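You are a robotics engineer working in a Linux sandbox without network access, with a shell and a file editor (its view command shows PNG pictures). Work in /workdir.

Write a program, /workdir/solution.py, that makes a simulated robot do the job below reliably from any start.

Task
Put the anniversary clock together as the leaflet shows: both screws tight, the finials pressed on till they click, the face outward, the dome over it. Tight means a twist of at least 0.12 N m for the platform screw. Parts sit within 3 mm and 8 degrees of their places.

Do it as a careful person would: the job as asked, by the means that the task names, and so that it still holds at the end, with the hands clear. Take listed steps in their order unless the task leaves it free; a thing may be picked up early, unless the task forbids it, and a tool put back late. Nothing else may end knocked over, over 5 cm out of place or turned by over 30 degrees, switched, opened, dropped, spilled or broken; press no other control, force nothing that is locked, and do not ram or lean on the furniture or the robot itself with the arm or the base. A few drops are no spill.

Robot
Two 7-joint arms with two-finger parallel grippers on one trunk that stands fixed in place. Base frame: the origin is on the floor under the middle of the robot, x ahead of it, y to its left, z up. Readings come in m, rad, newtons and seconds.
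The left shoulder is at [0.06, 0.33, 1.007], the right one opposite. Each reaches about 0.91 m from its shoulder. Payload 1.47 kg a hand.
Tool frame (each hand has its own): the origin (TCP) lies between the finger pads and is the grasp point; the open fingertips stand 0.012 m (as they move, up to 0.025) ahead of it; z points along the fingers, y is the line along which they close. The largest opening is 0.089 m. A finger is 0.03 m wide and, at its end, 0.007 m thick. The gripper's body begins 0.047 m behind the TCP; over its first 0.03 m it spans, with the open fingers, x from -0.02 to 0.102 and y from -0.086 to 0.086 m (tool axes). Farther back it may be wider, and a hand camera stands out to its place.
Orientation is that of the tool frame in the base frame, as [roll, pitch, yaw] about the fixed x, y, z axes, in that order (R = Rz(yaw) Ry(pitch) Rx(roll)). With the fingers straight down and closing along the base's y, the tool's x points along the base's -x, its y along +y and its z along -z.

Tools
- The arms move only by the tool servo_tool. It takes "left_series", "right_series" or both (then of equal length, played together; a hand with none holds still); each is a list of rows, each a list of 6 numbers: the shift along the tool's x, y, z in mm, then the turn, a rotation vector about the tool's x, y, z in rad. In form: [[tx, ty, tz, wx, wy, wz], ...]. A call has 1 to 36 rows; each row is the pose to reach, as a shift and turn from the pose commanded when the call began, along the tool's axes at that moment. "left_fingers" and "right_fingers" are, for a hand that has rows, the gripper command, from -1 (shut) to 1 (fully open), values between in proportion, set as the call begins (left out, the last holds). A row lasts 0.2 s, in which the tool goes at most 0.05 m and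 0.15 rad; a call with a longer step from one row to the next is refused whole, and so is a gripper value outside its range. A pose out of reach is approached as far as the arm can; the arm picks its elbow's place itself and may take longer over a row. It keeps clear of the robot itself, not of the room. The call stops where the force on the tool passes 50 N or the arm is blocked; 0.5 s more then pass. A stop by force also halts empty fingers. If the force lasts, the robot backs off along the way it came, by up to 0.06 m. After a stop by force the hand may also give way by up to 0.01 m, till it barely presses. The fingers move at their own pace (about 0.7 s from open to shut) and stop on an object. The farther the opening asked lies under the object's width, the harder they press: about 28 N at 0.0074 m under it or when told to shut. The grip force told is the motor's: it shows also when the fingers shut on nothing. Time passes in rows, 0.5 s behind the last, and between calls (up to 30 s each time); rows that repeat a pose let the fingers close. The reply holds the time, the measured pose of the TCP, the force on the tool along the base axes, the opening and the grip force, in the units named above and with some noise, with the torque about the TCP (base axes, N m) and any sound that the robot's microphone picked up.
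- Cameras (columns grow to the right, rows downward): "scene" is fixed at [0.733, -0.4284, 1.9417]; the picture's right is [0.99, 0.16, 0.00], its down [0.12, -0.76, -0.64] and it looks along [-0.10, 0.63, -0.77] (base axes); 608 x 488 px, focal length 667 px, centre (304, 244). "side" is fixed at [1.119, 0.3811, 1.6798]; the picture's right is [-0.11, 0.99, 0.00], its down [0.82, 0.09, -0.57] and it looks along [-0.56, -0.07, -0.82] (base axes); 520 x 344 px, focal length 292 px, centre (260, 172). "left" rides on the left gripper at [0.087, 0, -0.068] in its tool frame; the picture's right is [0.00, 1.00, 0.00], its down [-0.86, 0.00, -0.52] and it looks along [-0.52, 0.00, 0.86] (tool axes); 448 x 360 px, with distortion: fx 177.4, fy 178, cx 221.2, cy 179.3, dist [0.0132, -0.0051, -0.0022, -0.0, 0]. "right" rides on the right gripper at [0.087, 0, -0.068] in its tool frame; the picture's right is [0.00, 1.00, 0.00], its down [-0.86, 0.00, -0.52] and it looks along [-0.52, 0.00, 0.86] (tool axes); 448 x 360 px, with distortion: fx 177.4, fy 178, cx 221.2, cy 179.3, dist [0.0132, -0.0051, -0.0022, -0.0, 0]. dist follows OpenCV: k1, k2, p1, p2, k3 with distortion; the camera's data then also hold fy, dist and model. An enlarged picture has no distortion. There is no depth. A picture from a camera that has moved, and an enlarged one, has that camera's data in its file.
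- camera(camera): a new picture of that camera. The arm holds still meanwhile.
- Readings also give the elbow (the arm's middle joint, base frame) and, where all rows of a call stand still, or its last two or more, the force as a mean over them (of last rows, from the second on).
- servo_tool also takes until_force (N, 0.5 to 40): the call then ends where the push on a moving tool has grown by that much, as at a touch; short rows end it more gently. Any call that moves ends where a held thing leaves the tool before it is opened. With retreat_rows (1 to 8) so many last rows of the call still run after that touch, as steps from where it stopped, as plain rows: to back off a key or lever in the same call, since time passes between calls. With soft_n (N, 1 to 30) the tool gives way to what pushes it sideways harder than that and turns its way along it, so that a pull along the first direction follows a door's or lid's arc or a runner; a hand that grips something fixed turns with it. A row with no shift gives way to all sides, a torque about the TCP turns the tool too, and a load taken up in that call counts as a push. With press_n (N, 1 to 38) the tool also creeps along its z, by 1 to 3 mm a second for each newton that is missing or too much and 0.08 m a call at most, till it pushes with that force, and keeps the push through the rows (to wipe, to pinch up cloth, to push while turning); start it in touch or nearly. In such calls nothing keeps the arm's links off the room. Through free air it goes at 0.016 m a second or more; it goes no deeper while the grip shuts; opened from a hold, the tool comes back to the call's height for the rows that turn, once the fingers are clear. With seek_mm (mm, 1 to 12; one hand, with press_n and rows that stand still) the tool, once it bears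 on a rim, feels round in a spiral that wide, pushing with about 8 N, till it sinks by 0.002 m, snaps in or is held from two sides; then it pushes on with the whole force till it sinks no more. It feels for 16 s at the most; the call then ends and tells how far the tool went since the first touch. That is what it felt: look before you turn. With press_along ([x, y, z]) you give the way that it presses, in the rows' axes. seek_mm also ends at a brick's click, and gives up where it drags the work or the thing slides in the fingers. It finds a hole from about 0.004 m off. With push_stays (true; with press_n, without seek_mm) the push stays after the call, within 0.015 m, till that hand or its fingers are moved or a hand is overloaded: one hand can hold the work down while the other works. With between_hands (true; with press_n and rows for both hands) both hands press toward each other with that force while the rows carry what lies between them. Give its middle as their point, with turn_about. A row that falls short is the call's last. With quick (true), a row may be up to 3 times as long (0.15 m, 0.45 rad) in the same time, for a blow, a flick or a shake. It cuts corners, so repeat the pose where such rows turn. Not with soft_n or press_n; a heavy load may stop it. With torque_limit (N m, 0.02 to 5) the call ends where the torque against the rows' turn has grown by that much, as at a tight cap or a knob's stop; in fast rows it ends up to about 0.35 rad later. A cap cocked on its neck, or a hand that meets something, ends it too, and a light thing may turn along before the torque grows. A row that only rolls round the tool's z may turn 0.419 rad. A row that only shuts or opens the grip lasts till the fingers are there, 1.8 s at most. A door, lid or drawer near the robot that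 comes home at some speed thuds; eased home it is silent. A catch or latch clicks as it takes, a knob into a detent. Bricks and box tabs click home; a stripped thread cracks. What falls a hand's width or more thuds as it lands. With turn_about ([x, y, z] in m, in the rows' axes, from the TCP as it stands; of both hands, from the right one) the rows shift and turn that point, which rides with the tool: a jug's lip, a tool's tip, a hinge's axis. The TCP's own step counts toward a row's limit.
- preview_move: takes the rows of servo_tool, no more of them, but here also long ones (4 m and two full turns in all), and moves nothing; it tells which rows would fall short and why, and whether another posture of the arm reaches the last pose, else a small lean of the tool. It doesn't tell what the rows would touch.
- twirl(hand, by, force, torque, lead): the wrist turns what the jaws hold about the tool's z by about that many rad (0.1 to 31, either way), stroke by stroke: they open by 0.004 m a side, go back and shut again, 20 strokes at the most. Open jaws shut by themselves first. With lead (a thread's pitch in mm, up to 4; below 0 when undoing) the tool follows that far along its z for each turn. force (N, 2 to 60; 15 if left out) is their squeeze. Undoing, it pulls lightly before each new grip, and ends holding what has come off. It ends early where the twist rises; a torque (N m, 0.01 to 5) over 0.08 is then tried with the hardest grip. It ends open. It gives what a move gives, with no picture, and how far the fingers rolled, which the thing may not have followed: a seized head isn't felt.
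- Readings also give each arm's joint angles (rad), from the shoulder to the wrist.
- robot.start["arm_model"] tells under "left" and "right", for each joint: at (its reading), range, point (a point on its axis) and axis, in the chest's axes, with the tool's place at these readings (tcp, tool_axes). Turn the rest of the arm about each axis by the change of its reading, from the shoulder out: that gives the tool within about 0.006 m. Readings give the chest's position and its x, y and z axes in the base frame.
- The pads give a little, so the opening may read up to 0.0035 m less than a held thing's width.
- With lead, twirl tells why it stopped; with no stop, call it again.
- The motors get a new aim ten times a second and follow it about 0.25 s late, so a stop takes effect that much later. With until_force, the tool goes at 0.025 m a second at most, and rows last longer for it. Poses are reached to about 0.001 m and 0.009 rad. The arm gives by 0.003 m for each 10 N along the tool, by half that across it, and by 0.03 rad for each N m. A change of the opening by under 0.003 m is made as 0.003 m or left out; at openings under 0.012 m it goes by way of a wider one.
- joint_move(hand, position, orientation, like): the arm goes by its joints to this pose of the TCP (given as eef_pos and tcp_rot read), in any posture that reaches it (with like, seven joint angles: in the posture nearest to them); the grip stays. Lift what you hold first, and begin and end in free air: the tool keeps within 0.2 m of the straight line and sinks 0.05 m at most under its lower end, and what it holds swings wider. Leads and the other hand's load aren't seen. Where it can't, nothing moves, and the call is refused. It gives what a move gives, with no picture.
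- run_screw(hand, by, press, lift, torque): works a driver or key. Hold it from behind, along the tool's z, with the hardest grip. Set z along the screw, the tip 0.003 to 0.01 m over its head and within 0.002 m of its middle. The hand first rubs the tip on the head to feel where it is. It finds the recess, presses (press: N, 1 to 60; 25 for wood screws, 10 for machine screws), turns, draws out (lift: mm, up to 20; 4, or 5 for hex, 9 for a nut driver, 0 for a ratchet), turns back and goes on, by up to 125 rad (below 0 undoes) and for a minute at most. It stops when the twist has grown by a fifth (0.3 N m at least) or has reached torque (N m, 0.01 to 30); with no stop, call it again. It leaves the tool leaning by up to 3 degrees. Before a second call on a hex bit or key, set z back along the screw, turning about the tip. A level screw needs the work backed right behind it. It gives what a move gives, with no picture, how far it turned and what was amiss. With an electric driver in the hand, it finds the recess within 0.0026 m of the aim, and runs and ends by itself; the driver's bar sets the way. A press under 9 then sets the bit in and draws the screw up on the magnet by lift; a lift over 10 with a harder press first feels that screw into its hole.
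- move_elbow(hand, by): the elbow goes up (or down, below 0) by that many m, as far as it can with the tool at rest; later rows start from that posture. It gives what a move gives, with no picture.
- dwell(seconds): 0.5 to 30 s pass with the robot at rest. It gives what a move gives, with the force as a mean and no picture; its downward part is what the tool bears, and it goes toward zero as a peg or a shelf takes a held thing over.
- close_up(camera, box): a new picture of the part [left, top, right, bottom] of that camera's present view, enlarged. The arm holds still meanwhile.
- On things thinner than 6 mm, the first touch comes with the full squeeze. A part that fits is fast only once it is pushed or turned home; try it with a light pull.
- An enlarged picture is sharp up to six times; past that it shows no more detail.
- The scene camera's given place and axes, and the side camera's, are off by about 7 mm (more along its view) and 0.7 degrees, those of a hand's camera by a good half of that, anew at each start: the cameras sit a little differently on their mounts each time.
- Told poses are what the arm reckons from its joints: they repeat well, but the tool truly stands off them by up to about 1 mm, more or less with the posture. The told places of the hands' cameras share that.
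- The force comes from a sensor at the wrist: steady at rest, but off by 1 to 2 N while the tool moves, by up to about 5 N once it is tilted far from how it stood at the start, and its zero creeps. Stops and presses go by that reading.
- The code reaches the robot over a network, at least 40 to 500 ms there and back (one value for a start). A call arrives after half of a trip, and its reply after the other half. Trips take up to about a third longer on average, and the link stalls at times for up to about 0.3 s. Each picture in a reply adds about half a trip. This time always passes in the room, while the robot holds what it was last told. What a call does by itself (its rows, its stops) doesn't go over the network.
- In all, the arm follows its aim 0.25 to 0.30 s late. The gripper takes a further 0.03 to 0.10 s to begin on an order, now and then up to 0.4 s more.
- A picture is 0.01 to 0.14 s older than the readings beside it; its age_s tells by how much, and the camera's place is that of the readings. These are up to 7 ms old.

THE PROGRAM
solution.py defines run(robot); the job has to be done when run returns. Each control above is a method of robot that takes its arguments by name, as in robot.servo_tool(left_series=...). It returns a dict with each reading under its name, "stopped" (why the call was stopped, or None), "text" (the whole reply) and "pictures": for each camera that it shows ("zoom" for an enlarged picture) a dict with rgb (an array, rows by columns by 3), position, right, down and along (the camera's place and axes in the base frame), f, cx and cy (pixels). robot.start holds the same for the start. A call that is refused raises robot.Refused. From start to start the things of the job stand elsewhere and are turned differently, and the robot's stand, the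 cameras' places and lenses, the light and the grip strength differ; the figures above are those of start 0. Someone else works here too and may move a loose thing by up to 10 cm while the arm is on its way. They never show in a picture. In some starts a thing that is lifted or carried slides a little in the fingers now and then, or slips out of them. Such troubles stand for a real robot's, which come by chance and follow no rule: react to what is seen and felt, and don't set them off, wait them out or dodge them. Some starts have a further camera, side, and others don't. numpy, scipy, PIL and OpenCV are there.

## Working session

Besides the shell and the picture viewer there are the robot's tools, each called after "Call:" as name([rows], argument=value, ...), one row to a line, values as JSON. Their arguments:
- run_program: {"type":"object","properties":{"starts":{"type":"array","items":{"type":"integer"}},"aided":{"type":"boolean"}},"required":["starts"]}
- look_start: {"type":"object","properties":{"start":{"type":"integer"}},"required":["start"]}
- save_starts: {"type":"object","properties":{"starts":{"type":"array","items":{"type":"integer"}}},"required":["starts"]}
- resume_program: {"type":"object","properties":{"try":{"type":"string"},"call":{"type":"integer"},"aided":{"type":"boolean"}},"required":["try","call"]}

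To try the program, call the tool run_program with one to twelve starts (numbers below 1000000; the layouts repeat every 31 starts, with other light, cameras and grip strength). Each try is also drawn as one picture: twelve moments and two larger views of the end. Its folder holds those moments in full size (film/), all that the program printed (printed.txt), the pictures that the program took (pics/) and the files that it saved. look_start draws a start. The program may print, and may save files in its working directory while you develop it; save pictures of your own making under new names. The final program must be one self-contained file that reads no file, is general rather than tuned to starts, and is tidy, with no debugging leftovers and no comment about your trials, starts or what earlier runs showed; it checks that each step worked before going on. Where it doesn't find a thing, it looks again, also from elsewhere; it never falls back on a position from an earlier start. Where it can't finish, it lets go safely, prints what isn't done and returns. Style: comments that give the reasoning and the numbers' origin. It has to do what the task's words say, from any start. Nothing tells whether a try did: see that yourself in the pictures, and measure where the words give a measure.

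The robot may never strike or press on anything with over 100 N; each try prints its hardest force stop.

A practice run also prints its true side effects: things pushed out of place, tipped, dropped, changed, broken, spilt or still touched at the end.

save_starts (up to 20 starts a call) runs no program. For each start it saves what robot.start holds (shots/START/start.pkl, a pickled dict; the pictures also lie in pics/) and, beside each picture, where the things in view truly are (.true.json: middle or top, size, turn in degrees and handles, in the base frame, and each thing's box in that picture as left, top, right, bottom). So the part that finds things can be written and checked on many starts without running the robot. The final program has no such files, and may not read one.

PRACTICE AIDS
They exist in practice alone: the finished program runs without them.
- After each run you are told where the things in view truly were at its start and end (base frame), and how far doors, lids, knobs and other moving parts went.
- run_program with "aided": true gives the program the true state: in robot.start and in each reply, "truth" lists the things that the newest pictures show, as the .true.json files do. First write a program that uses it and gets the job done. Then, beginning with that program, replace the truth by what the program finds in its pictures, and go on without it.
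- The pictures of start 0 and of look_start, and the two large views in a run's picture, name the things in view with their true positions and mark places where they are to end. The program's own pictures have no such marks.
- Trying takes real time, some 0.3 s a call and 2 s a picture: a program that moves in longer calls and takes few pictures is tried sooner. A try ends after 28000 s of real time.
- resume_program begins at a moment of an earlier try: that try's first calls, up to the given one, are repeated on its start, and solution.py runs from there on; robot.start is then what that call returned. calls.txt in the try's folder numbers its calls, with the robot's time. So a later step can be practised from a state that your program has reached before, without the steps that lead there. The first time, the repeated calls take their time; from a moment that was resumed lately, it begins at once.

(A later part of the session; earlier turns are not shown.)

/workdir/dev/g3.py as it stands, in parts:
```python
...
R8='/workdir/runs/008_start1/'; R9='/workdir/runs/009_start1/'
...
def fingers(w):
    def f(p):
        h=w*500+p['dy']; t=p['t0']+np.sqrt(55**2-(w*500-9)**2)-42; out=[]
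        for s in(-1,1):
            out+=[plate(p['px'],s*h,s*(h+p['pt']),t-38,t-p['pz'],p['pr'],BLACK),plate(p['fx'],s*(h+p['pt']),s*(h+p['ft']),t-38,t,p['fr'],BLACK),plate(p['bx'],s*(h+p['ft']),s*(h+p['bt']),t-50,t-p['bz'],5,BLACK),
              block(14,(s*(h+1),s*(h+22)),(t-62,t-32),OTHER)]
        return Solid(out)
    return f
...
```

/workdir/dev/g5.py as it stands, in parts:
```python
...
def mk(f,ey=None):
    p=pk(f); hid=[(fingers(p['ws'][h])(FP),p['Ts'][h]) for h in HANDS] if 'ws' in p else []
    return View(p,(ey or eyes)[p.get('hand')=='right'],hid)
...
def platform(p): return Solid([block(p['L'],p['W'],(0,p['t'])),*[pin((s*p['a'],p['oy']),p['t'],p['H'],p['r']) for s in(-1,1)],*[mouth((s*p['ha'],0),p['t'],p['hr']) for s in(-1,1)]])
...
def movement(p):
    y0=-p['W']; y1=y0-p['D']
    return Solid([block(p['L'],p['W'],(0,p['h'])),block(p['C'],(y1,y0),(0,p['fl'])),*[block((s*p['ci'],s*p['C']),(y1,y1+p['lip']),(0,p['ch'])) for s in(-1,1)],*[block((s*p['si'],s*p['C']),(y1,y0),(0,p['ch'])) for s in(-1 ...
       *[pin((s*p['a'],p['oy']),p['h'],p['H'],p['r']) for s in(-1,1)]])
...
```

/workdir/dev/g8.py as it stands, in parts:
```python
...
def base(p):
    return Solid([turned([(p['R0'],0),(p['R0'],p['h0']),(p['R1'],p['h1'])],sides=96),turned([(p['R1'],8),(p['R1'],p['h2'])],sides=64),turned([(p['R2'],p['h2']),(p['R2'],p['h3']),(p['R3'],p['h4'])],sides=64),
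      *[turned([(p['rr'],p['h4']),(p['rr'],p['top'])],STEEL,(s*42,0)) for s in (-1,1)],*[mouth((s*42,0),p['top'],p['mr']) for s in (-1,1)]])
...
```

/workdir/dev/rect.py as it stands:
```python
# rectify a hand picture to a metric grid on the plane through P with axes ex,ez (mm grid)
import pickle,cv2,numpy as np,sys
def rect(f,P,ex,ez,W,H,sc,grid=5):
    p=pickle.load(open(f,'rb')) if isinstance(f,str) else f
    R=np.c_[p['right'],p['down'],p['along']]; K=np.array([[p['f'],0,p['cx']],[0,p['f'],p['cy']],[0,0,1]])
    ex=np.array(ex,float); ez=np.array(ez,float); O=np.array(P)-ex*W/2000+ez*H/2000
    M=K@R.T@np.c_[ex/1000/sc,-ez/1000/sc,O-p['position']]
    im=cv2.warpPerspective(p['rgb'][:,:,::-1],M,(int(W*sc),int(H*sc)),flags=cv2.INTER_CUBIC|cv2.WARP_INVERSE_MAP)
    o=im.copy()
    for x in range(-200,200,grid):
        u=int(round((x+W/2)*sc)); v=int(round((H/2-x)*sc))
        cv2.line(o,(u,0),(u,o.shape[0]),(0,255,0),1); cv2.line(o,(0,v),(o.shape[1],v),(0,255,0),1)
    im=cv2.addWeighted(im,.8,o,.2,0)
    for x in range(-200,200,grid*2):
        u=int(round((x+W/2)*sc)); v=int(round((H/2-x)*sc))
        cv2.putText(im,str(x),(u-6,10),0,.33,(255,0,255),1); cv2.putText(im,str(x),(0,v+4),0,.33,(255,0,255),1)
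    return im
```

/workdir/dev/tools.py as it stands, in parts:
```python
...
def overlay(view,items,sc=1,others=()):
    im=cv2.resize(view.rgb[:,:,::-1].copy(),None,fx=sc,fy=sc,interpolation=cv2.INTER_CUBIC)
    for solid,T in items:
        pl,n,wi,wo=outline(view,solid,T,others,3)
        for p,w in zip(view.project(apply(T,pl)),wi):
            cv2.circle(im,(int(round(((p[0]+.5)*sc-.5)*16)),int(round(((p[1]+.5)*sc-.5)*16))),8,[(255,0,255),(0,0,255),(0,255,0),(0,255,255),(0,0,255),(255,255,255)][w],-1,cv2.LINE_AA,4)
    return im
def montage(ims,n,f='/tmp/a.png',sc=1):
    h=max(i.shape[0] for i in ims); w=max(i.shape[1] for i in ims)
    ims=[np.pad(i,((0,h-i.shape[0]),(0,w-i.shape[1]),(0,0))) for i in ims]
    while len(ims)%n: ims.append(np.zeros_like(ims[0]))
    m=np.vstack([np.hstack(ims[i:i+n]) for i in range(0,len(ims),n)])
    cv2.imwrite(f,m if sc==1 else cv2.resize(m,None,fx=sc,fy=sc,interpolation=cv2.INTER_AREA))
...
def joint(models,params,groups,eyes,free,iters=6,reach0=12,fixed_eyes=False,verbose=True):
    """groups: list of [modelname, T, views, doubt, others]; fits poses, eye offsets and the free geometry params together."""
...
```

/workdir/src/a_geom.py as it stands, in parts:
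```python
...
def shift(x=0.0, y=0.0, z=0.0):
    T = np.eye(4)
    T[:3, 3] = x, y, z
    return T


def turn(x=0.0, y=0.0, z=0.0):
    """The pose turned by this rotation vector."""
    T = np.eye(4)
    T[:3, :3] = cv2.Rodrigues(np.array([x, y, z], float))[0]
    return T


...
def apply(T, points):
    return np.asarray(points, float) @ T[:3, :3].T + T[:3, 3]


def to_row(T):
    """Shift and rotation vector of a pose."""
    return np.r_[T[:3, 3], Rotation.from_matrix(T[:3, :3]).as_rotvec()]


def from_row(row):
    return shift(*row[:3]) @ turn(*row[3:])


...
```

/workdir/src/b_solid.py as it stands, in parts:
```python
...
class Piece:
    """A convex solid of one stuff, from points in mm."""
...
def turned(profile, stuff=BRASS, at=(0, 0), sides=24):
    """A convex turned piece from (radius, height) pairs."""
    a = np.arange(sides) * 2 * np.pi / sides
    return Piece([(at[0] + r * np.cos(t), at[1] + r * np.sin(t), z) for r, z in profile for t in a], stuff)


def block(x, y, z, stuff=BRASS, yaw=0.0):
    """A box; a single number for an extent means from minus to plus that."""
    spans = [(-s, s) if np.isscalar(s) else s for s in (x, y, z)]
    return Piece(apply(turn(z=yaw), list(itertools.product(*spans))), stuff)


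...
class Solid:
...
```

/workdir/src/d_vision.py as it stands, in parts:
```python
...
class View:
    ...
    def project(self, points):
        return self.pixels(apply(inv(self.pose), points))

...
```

View /tmp/a.png

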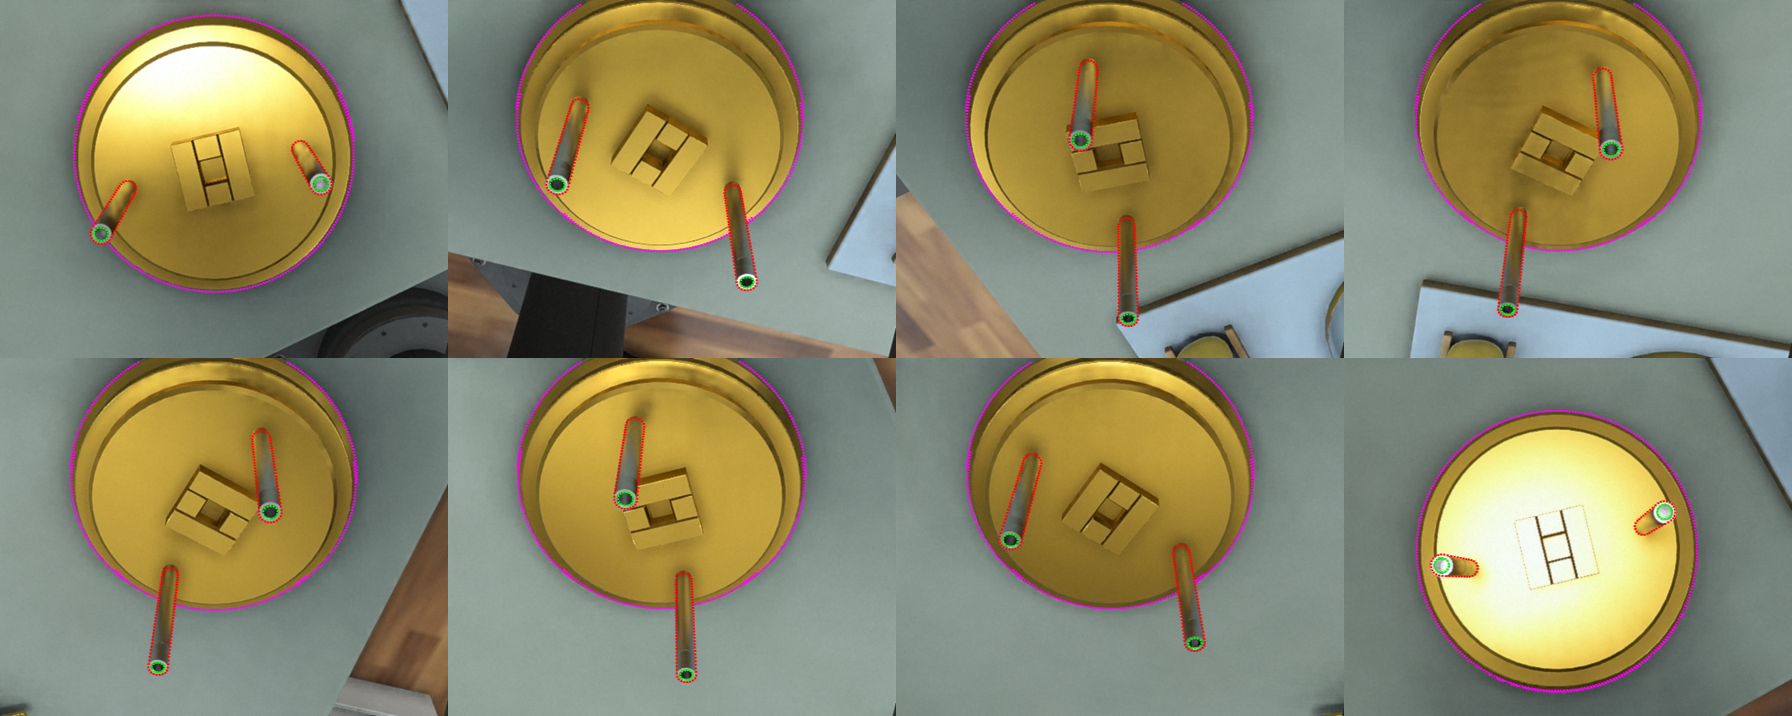

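```bash
cd /workdir; cat > /tmp/t.py <<'E'
exec(open('/workdir/dev/g8.py').read().split("if __name__=='__main__':\n  P=dict(R0")[0])
exec(open('/workdir/dev/rect.py').read())
R='/workdir/runs/010_start12/'
P=dict(R0=71,h0=7,R1=68,h1=11,h2=11.5,R2=60.5,h3=23,R3=58,h4=26,rr=4,top=95.3,mr=2.6)
E=[Eye(),Eye()]
def ring(im,v,T,r,z,col=(0,255,0),sc=2):
    a=np.linspace(0,2*np.pi,90); 
    for p in v.project(apply(T,np.c_[r*np.cos(a),r*np.sin(a),z+0*a]*MM)): cv2.circle(im,(int((p[0]+.5)*sc),int((p[1]+.5)*sc)),1,col,-1)
V=[mk(R+'base%d.pkl'%k,E) for k in range(4)]
T=shift(.656,.072,.74)@turn(z=np.radians(108))
T,s=fit(base(P),T,V,FREE,reach=.006,rounds=6); print(to_row(T),s)
out=[]
for v in V:
    U,s=fit(base(P),T,[v],np.array([.002]*3+[.005]*3),reach=.002)
    im=overlay(v,[(base(P),U)],2)
    for r,z in [(71,7),(68,11),(60.5,11),(60.5,23),(58,26)]: ring(im,v,U,r,z)
    out.append(im)
montage(out,2)
E
python /tmp/t.py
```

```text
[0.66760957 0.07230652 0.73899962 0.00584904 0.00590646 1.85859488] 0.8497267759562842
```

View /tmp/a.png

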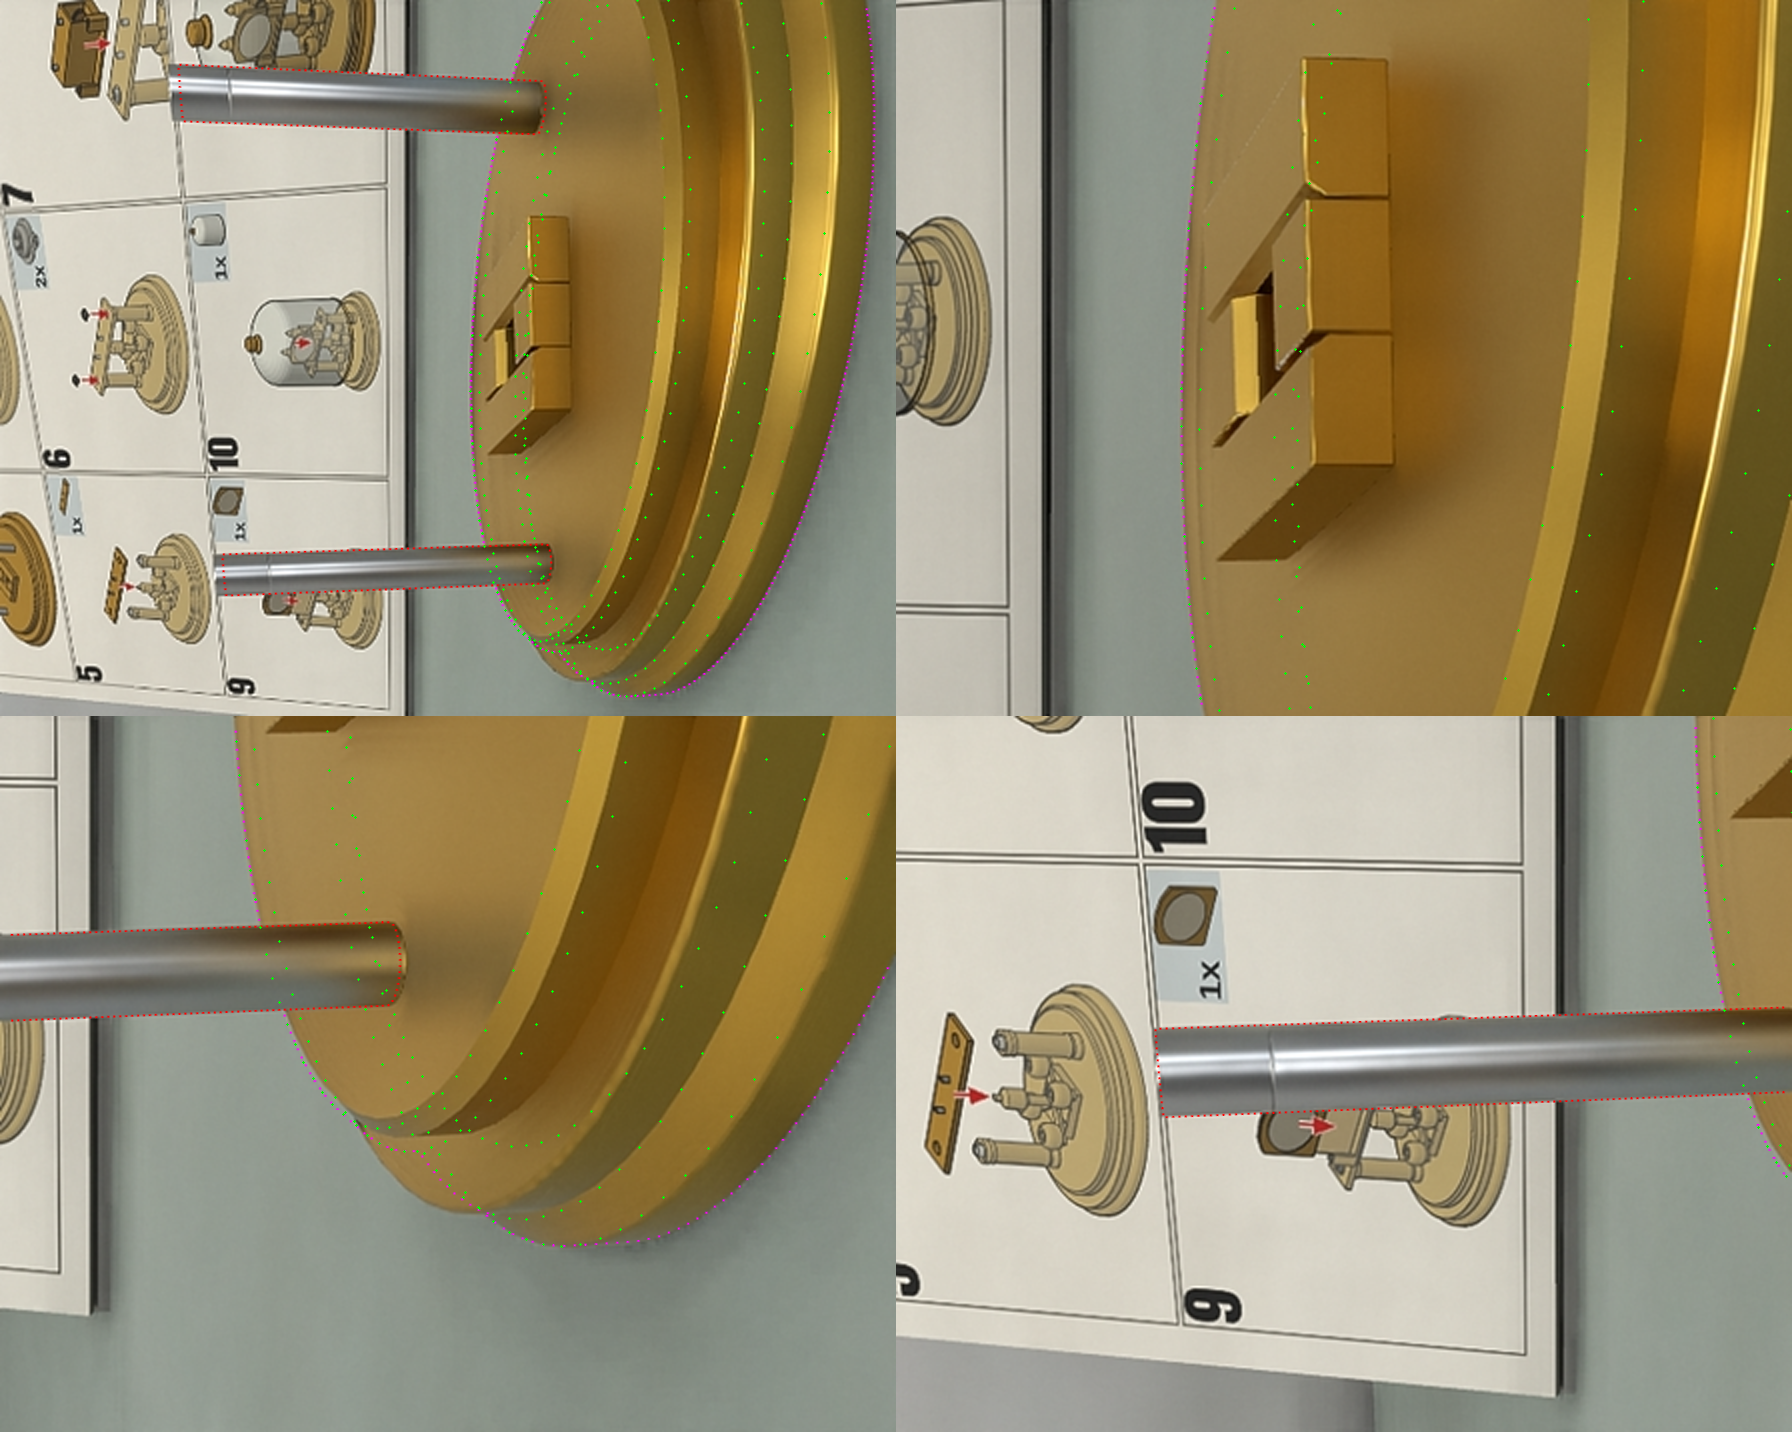

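```bash
cd /workdir; cat > dev/g9.py <<'E'
exec(open('/workdir/dev/g8.py').read().split("if __name__=='__main__':\n  P=dict(R0")[0])
R='/workdir/runs/010_start12/'
def dome(p): return Solid([turned([(p['kr']-1.5,p['H']),(p['kr'],p['H']-1.5),(p['kr'],p['k1']),(p['nr'],p['k0'])]),turned([(p['nr'],p['k0']),(p['fr_'],p['f1']),(p['fr_'],p['f0'])])]+[
   Piece([(r*np.cos(t),r*np.sin(t),z) for t in (a,a+2*np.pi/48) for r in (p['R']-1.2,p['R']) for z in (0,p['rh'])],BRASS) for a in np.arange(48)*2*np.pi/48])
if __name__=='__main__':
  P=dict(R0=71,h0=6,R1=67,h1=10,h2=17,R2=59,h3=23.5,R3=57,h4=26,rr=4,top=95.3,mr=2.6); free=list(P)
  P.update(FP); P.update(t0=12,px=15,fx=15.8,bx=8.2,bt=13.7,bz=8.8,pr=3,fr=3.5,pz=1); free+=[k for k in FP if k not in('dy','t0')]
  T=shift(.6046,.0299,.740)@turn(z=1.306)
  V=gl(R8+'call*.pkl'); W=gl(R8+'calr*.pkl'); d=FLAT.copy(); d[2]=2e-4
  G=[['b',T,V,d,()],['b',T@shift(0,-.0005,0),W,d,()]]; M={'b':base}
  for v in V+W: v.hidden_by=[]
  for f in sorted(glob.glob(R8+'fing*.pkl')):
      p=pk(f); v=mk(f); v.hidden_by=[]; M[f]=fingers(p['w']); G.append([f,p['T'],[v],np.array([1e-4]*3+[1e-3]*3),()])
  P.update(pt4=4,pH=13); free+=['pt4','pH']
  M['pl']=lambda p:platform(dict(L=52,W=14,t=p['pt4'],a=12,oy=0,H=p['pH'],r=1.8,ha=42,hr=4.6))
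  T=shift(.751,.485,.762)@turn(z=np.radians(-68))@turn(y=-.17)@shift(0,0,-.0065); U=gl(R8+'platform?.pkl'); T,s=fit(M['pl'](P),T,U)
  G.append(['pl',T,U,FREE,()])
  M['mv']=lambda p:movement(dict(L=24,W=11,h=36,D=7,C=28.4,fl=3,ci=21,si=25.5,lip=3,ch=21.5,a=17,oy=2,H=42.5,r=1.8))
  G.append(['mv',shift(.6571,-.3369,.748)@turn(z=.545),gl(R8+'movement?.pkl'),FLAT,()])
  E=[Eye(),Eye()]; S=[mk(R+'base%d.pkl'%k,E) for k in range(4)]; T=from_row([0.66760957,0.07230652,0.73899962,0.00584904,0.00590646,1.85859488])
  G.append(['b',T,S,FREE,()]); eyes+=[S[0].eye]
  joint(M,P,G,eyes,free,iters=8,reach0=6)
  for g in G[:2]+G[-3:]: print(to_row(g[1]))
  pickle.dump([e.offset for e in eyes[:2]],open('/workdir/dev/eyes1b.pkl','wb'))
  ims=[overlay(v,[(base(P),G[-1][1])]) for v in S]
  D=[mk(R+'dome%d.pkl'%k,E) for k in range(3)]; print(pk(R+'dome0.pkl')['hand'],pk(R+'base0.pkl')['hand'])
  t=[t for t in pk(R+'dome0.pkl')['truth'] if 'dome' in t['name']][0]; print(t)
  PD=dict(kr=11,H=194,k1=180,nr=6.5,k0=175,fr_=16,f1=171,f0=169,R=64,rh=4)
  T=shift(*t['centre'][:2],t['foot_top_z'][0]); T,s=fit(dome(PD),T,D,FREE,reach=.008,rounds=6)
  G=[['d',T,D,FREE,()]]; joint({'d':dome},PD,G,eyes,list(PD),iters=8,reach0=8,fixed_eyes=True); print(to_row(G[0][1]))
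  ims+=[overlay(v,[(dome(PD),G[0][1])]) for v in D]
  montage(ims,4)
E
python dev/g9.py
```

```text
median |res| px 0.30 n 9484
 eye [ 4.62 -1.29 -6.59  8.25  1.1  -3.42] sd [0.07 0.1  0.11 0.35 0.26 0.55]
 eye [-1.43  1.28 -5.09 -1.12  9.26 -5.35] sd [0.05 0.09 0.1  0.33 0.22 0.53]
 eye [ 0.01 -0.07  0.14  0.27 -0.3   0.42] sd [3.92 3.92 3.92 6.97 6.98 6.99]
  R0=70.82(0.03), h0=5.59(0.27), R1=69.08(0.05), h1=9.28(0.58), h2=12.49(0.15), R2=58.86(0.57), h3=23.06(0.54), R3=56.13(0.22), h4=25.45(0.16), rr=3.96(0.01), top=95.36(0.12), mr=2.67(0.03), px=14.71(0.05), pt=2.16(0.06), pz=1.67(0.11), pr=2.99(0.16), fx=15.73(0.05), ft=6.96(0.02), fr=4.37(0.17), bx=7.68(0.06), bt=13.93(0.02), bz=8.68(0.11), pt4=3.48(0.20), pH=11.99(0.29)
[ 0.60468811  0.02985718  0.73970533 -0.00001431  0.000033    1.30713327]
[ 0.60520995  0.02987987  0.74027212 -0.00002963 -0.00000328  1.30817468]
[ 0.75022373  0.48350704  0.75640825 -0.15478657 -0.1020366  -1.19567178]
[ 0.65695848 -0.33688203  0.7490946   0.00000349  0.00000343  0.54715088]
[0.66519275 0.07207965 0.74066317 0.00551694 0.00326824 1.89475152]
right left
{'name': 'clear dome', 'centre': [0.772, -0.165, 0.845], 'size': [0.127, 0.127, 0.194], 'yaw': -166.0, 'tilt': 0, 'foot_top_z': [0.748, 0.942]}
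median |res| px 0.21 n 744
  kr=10.91(0.05), H=193.29(0.51), k1=180.02(0.63), nr=6.95(0.41), k0=175.23(0.77), fr_=16.00(0.38), f1=171.20(0.77), f0=170.07(0.45), R=63.56(0.19), rh=5.43(0.05)
[ 0.76799988 -0.16066094  0.7512612   0.00060552  0.0056019   0.12875109]
```

View /tmp/a.png

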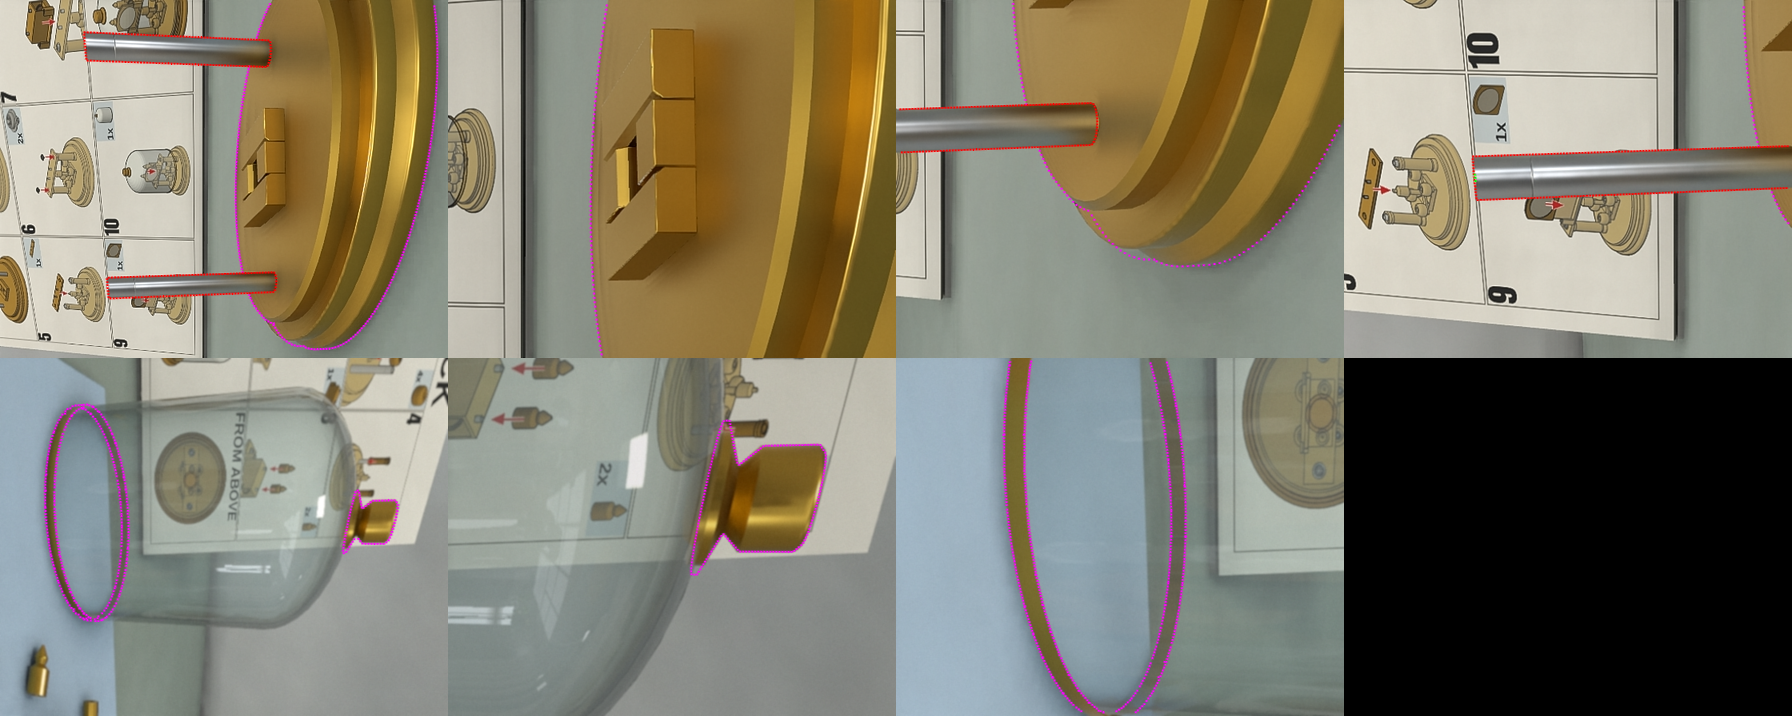

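```bash
cd /workdir; cat > dev/g10.py <<'E'
exec(open('/workdir/dev/g9.py').read().split("if __name__=='__main__':\n  P=dict(R0")[0])
def slab(): return [block(135,130,(-.1,0),BLUE),block(135,130,(-8,-.1),OTHER)]
def bl(p): return Solid(slab()+[turned([(1.8,0),(1.8,p['ph'])],BRASS,(-90+50*k,-90),8) for k in range(4)]+[block((u-p['rw'],u+p['rw']),(75-p['rl'],75+p['rl']),(0,p['rh'])) for u in(-75,-15)]
   +[block((85-p['s'],85+p['s']),p['s'],(0,p['sh'])),block((75-p['fl'],75+p['fl']),(85-p['fw'],85+p['fw']),(0,p['fh']))])
def br(p): return Solid(slab()+[turned([(1.8,0),(1.8,p['ph'])],BRASS,(100,v),8) for v in(40,95)]+[turned([(p['hr'],0),(p['hr'],p['hh'])],BRASS,(u,-100)) for u in(60,105)]
   +[block((p['u0'],p['u1']),(v-2.5,v+2.5),(0,p['rh'])) for v in(-90+p['d'],-90-p['d'])])
PL=dict(ph=8,rw=4,rl=20,rh=10,s=16,sh=6,fl=18,fw=5,fh=8); PR=dict(ph=6,hr=8,hh=12,u0=-103,u1=-14,d=19,rh=8)
V=[mk(f) for n in('boardl','platform?','face?','pillar?','weight?','pendulum?') for f in glob.glob(R8+n+'.pkl')]
W=[mk(f) for n in('boardr','screw?','finial?','movement?') for f in glob.glob(R8+n+'.pkl')]
T=shift(.68,.39,.748)@turn(z=-np.pi/2); U=shift(.68,-.22,.748)@turn(z=-np.pi/2)
T,s=fit(bl(PL),T,V,FLAT); U,s=fit(br(PR),U,W,FLAT)
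G=[['l',T,V,FLAT,()]]; joint({'l':bl},PL,G,eyes,list(PL),iters=8,reach0=16,fixed_eyes=True); T=G[0][1]
G=[['l',U,W,FLAT,()]]; joint({'l':br},PR,G,eyes,list(PR),iters=8,reach0=16,fixed_eyes=True); U=G[0][1]
print(to_row(T),to_row(U))
montage([overlay(v,[(bl(PL),T)]) for v in V[:7]]+[overlay(v,[(br(PR),U)]) for v in W[:9]],4)
E
python dev/g10.py
```

```text
median |res| px 0.58 n 984
  ph=7.62(0.96), rw=3.69(0.05), rl=19.78(0.09), rh=9.29(0.13), s=16.50(0.07), sh=5.90(0.71), fl=20.38(0.12), fw=4.87(0.03), fh=5.55(0.15)
median |res| px 0.49 n 726
  ph=5.90(0.13), hr=7.79(0.03), hh=12.42(0.08), u0=-103.39(0.75), u1=-14.54(0.60), d=19.84(0.25), rh=6.55(0.79)
[ 0.67922882  0.38957313  0.74787999 -0.00002546 -0.00003771 -1.57096654] [ 0.67981367 -0.21978248  0.74771699  0.00002334 -0.00011127 -1.57091695]
```

View /tmp/a.png

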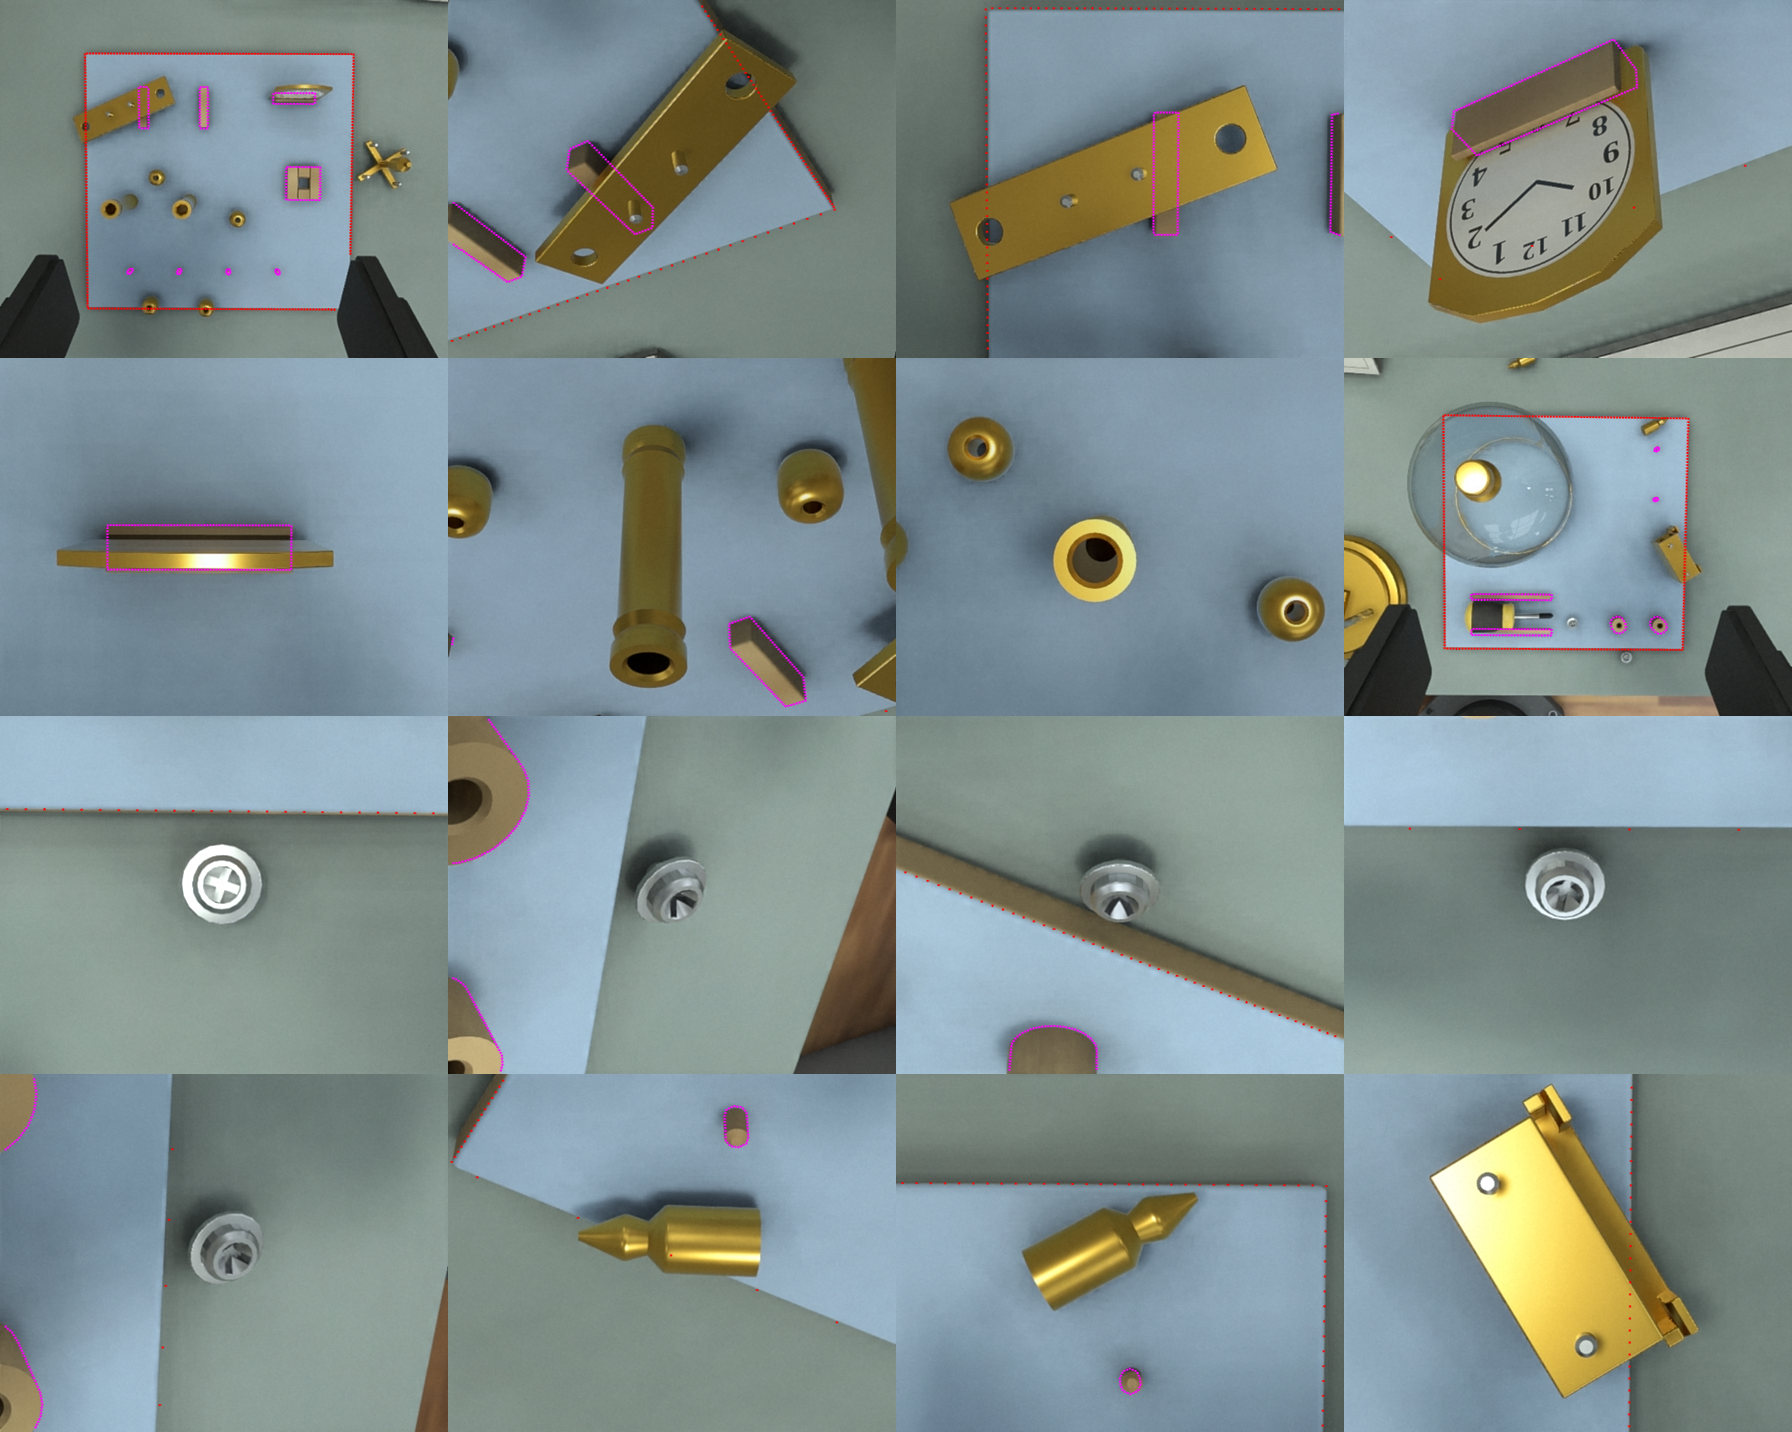

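```bash
cd /workdir
cat > /tmp/t.py <<'E'
exec(open('/workdir/dev/g5.py').read().split("if __name__=='__main__':\n  go")[0])
exec(open('/workdir/dev/rect.py').read())
def fix(f):
    p=pk(f); v=mk(f); T=v.pose; p=dict(p); p['position']=T[:3,3]; p['right'],p['down'],p['along']=T[:3,:3].T; return p
out=[]
for k in range(4):
    p=fix(R9+'grip%d.pkl'%k); T=p['Ts']['left']; d=T[:3,:3].T@(p['position']-T[:3,3]); print(p['ws'],d)
    ex=T[:3,0] if abs(d[1])>abs(d[0]) else T[:3,1]
    out.append(rect(p,T[:3,3]-.06*T[:3,2],ex,-T[:3,2],260,200,3,10))
montage(out,2)
E
python /tmp/t.py
```

```text
{'left': 0.0889, 'right': 0.0889} [ 0.00124716  0.27485318 -0.04188795]
{'left': 0.0889, 'right': 0.0889} [-0.27443539  0.00117767 -0.04240243]
{'left': 0.0301, 'right': 0.0889} [-0.27443544  0.0010781  -0.04240187]
{'left': 0.0119, 'right': 0.0889} [-0.27433544  0.00107793 -0.04240167]
```

View /tmp/a.png

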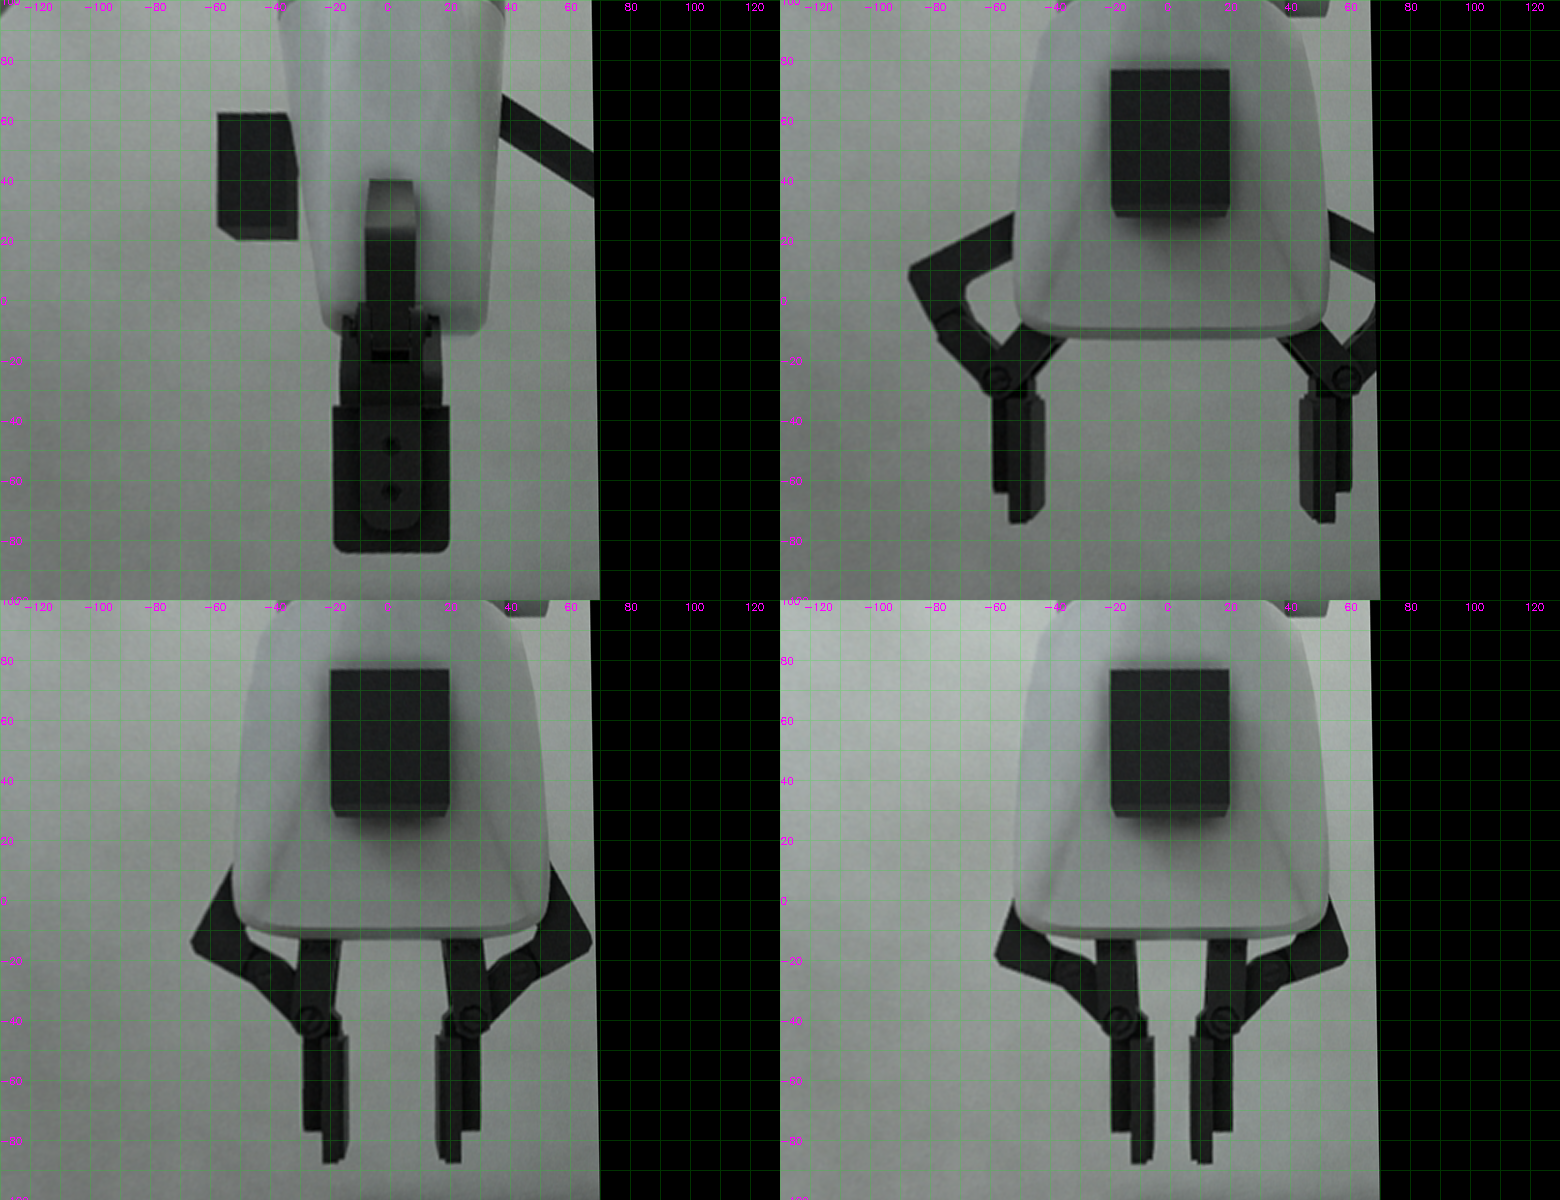

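```bash
cd /workdir; cat > /tmp/t.py <<'E'
exec(open('/workdir/dev/g5.py').read().split("if __name__=='__main__':\n  go")[0])
for f in sorted(glob.glob(R8+'fingl*.pkl'))[:4]+[R9+'weight_own.pkl',R8+'screw2.pkl']:
    p=pk(f); print(f[-12:],(p['T'][:3,:3].T@p['along']).round(3),(p['T'][:3,:3].T@p['right']).round(3),p['f'],p['cx'],p['cy'],p['rgb'].shape)
st=pk('shots/1/start.pkl'); print(st.keys()); print({k:v for k,v in st['pictures']['left'].items() if k!='rgb'})
E
python /tmp/t.py; tail -30 runs/011_start1/calls.txt | cut -c1-220; ls runs/011_start1
```

```text
/fingl00.pkl [-0.516 -0.     0.856] [-0.  1.  0.] 1064.5 667.8 -183.9 (358, 448, 3)
/fingl01.pkl [-0.516 -0.     0.856] [-0.  1.  0.] 1064.5 -211.7 -183.9 (358, 448, 3)
/fingl10.pkl [-0.516 -0.     0.857] [-0.  1.  0.] 1063.0 446.2 -183.7 (358, 448, 3)
/fingl11.pkl [-0.516 -0.     0.857] [-0.  1.  0.] 1063.0 9.9 -183.7 (358, 448, 3)
ight_own.pkl [-0.515  0.     0.857] [ 0.001  1.    -0.   ] 1063.0 225.1 -70.1 (358, 448, 3)
1/screw2.pkl [-0.517 -0.001  0.856] [-0.001  1.     0.001] 1063.0 231.0 180.5 (358, 448, 3)
dict_keys(['stopped', 'text', 't', 'left_eef_pos', 'left_tcp_rot', 'left_force', 'left_ft_torque', 'left_gripper_width', 'left_finger_force', 'left_joint angles', 'left_elbow', 'right_eef_pos', 'right_tcp_rot', 'right_force', 'right_ft_torque', 'right_gripper_width', 'right_finger_force', 'right_joint angles', 'right_elbow', 'chest position', 'chest axes', 'pictures', 'arm_model'])
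{'position': array([0.3223, 0.2156, 1.1581]), 'right': array([0.0005, 1.    , 0.0004]), 'down': array([ 0.8559, -0.0007,  0.5171]), 'along': array([ 0.5171,  0.0002, -0.8559]), 'f': 177.4, 'cx': 221.2, 'cy': 179.3, 'fy': 178.0, 'dist': array([ 0.0132, -0.0051, -0.0022, -0.    ,  0.    ]), 'model': 'radial', 'age_s': 0.124}
46 45.2 s servo_tool
47 45.4 s close_up
48 46.7 s servo_tool
49 46.8 s close_up
50 48.2 s servo_tool
51 48.3 s close_up
52 49.6 s servo_tool
53 49.7 s close_up
54 51.1 s servo_tool
55 51.2 s close_up
56 52.5 s servo_tool
57 52.6 s close_up
58 54.0 s servo_tool
59 54.1 s close_up
60 55.5 s servo_tool
61 55.6 s close_up
62 57.0 s servo_tool
63 57.1 s close_up
64 58.4 s servo_tool
65 58.5 s close_up
66 59.9 s servo_tool
67 60.0 s close_up
68 61.3 s servo_tool
69 61.5 s close_up
70 62.8 s servo_tool
71 62.9 s close_up
72 64.2 s servo_tool
73 64.4 s close_up
74 65.7 s servo_tool
75 65.8 s close_up
calls.txt
film
film.png
pics
printed.txt
s00.pkl
s01.pkl
s02.pkl
s03.pkl
s04.pkl
s05.pkl
s06.pkl
s07.pkl
s08.pkl
s09.pkl
s10.pkl
s11.pkl
s12.pkl
s13.pkl
s14.pkl
s15.pkl
s16.pkl
s17.pkl
s18.pkl
s19.pkl
s20.pkl
s21.pkl
s22.pkl
s23.pkl
s24.pkl
s25.pkl
s26.pkl
s27.pkl
s28.pkl
s29.pkl
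s30.pkl
s31.pkl
s32.pkl
s33.pkl
s34.pkl
s35.pkl
solution.py
```

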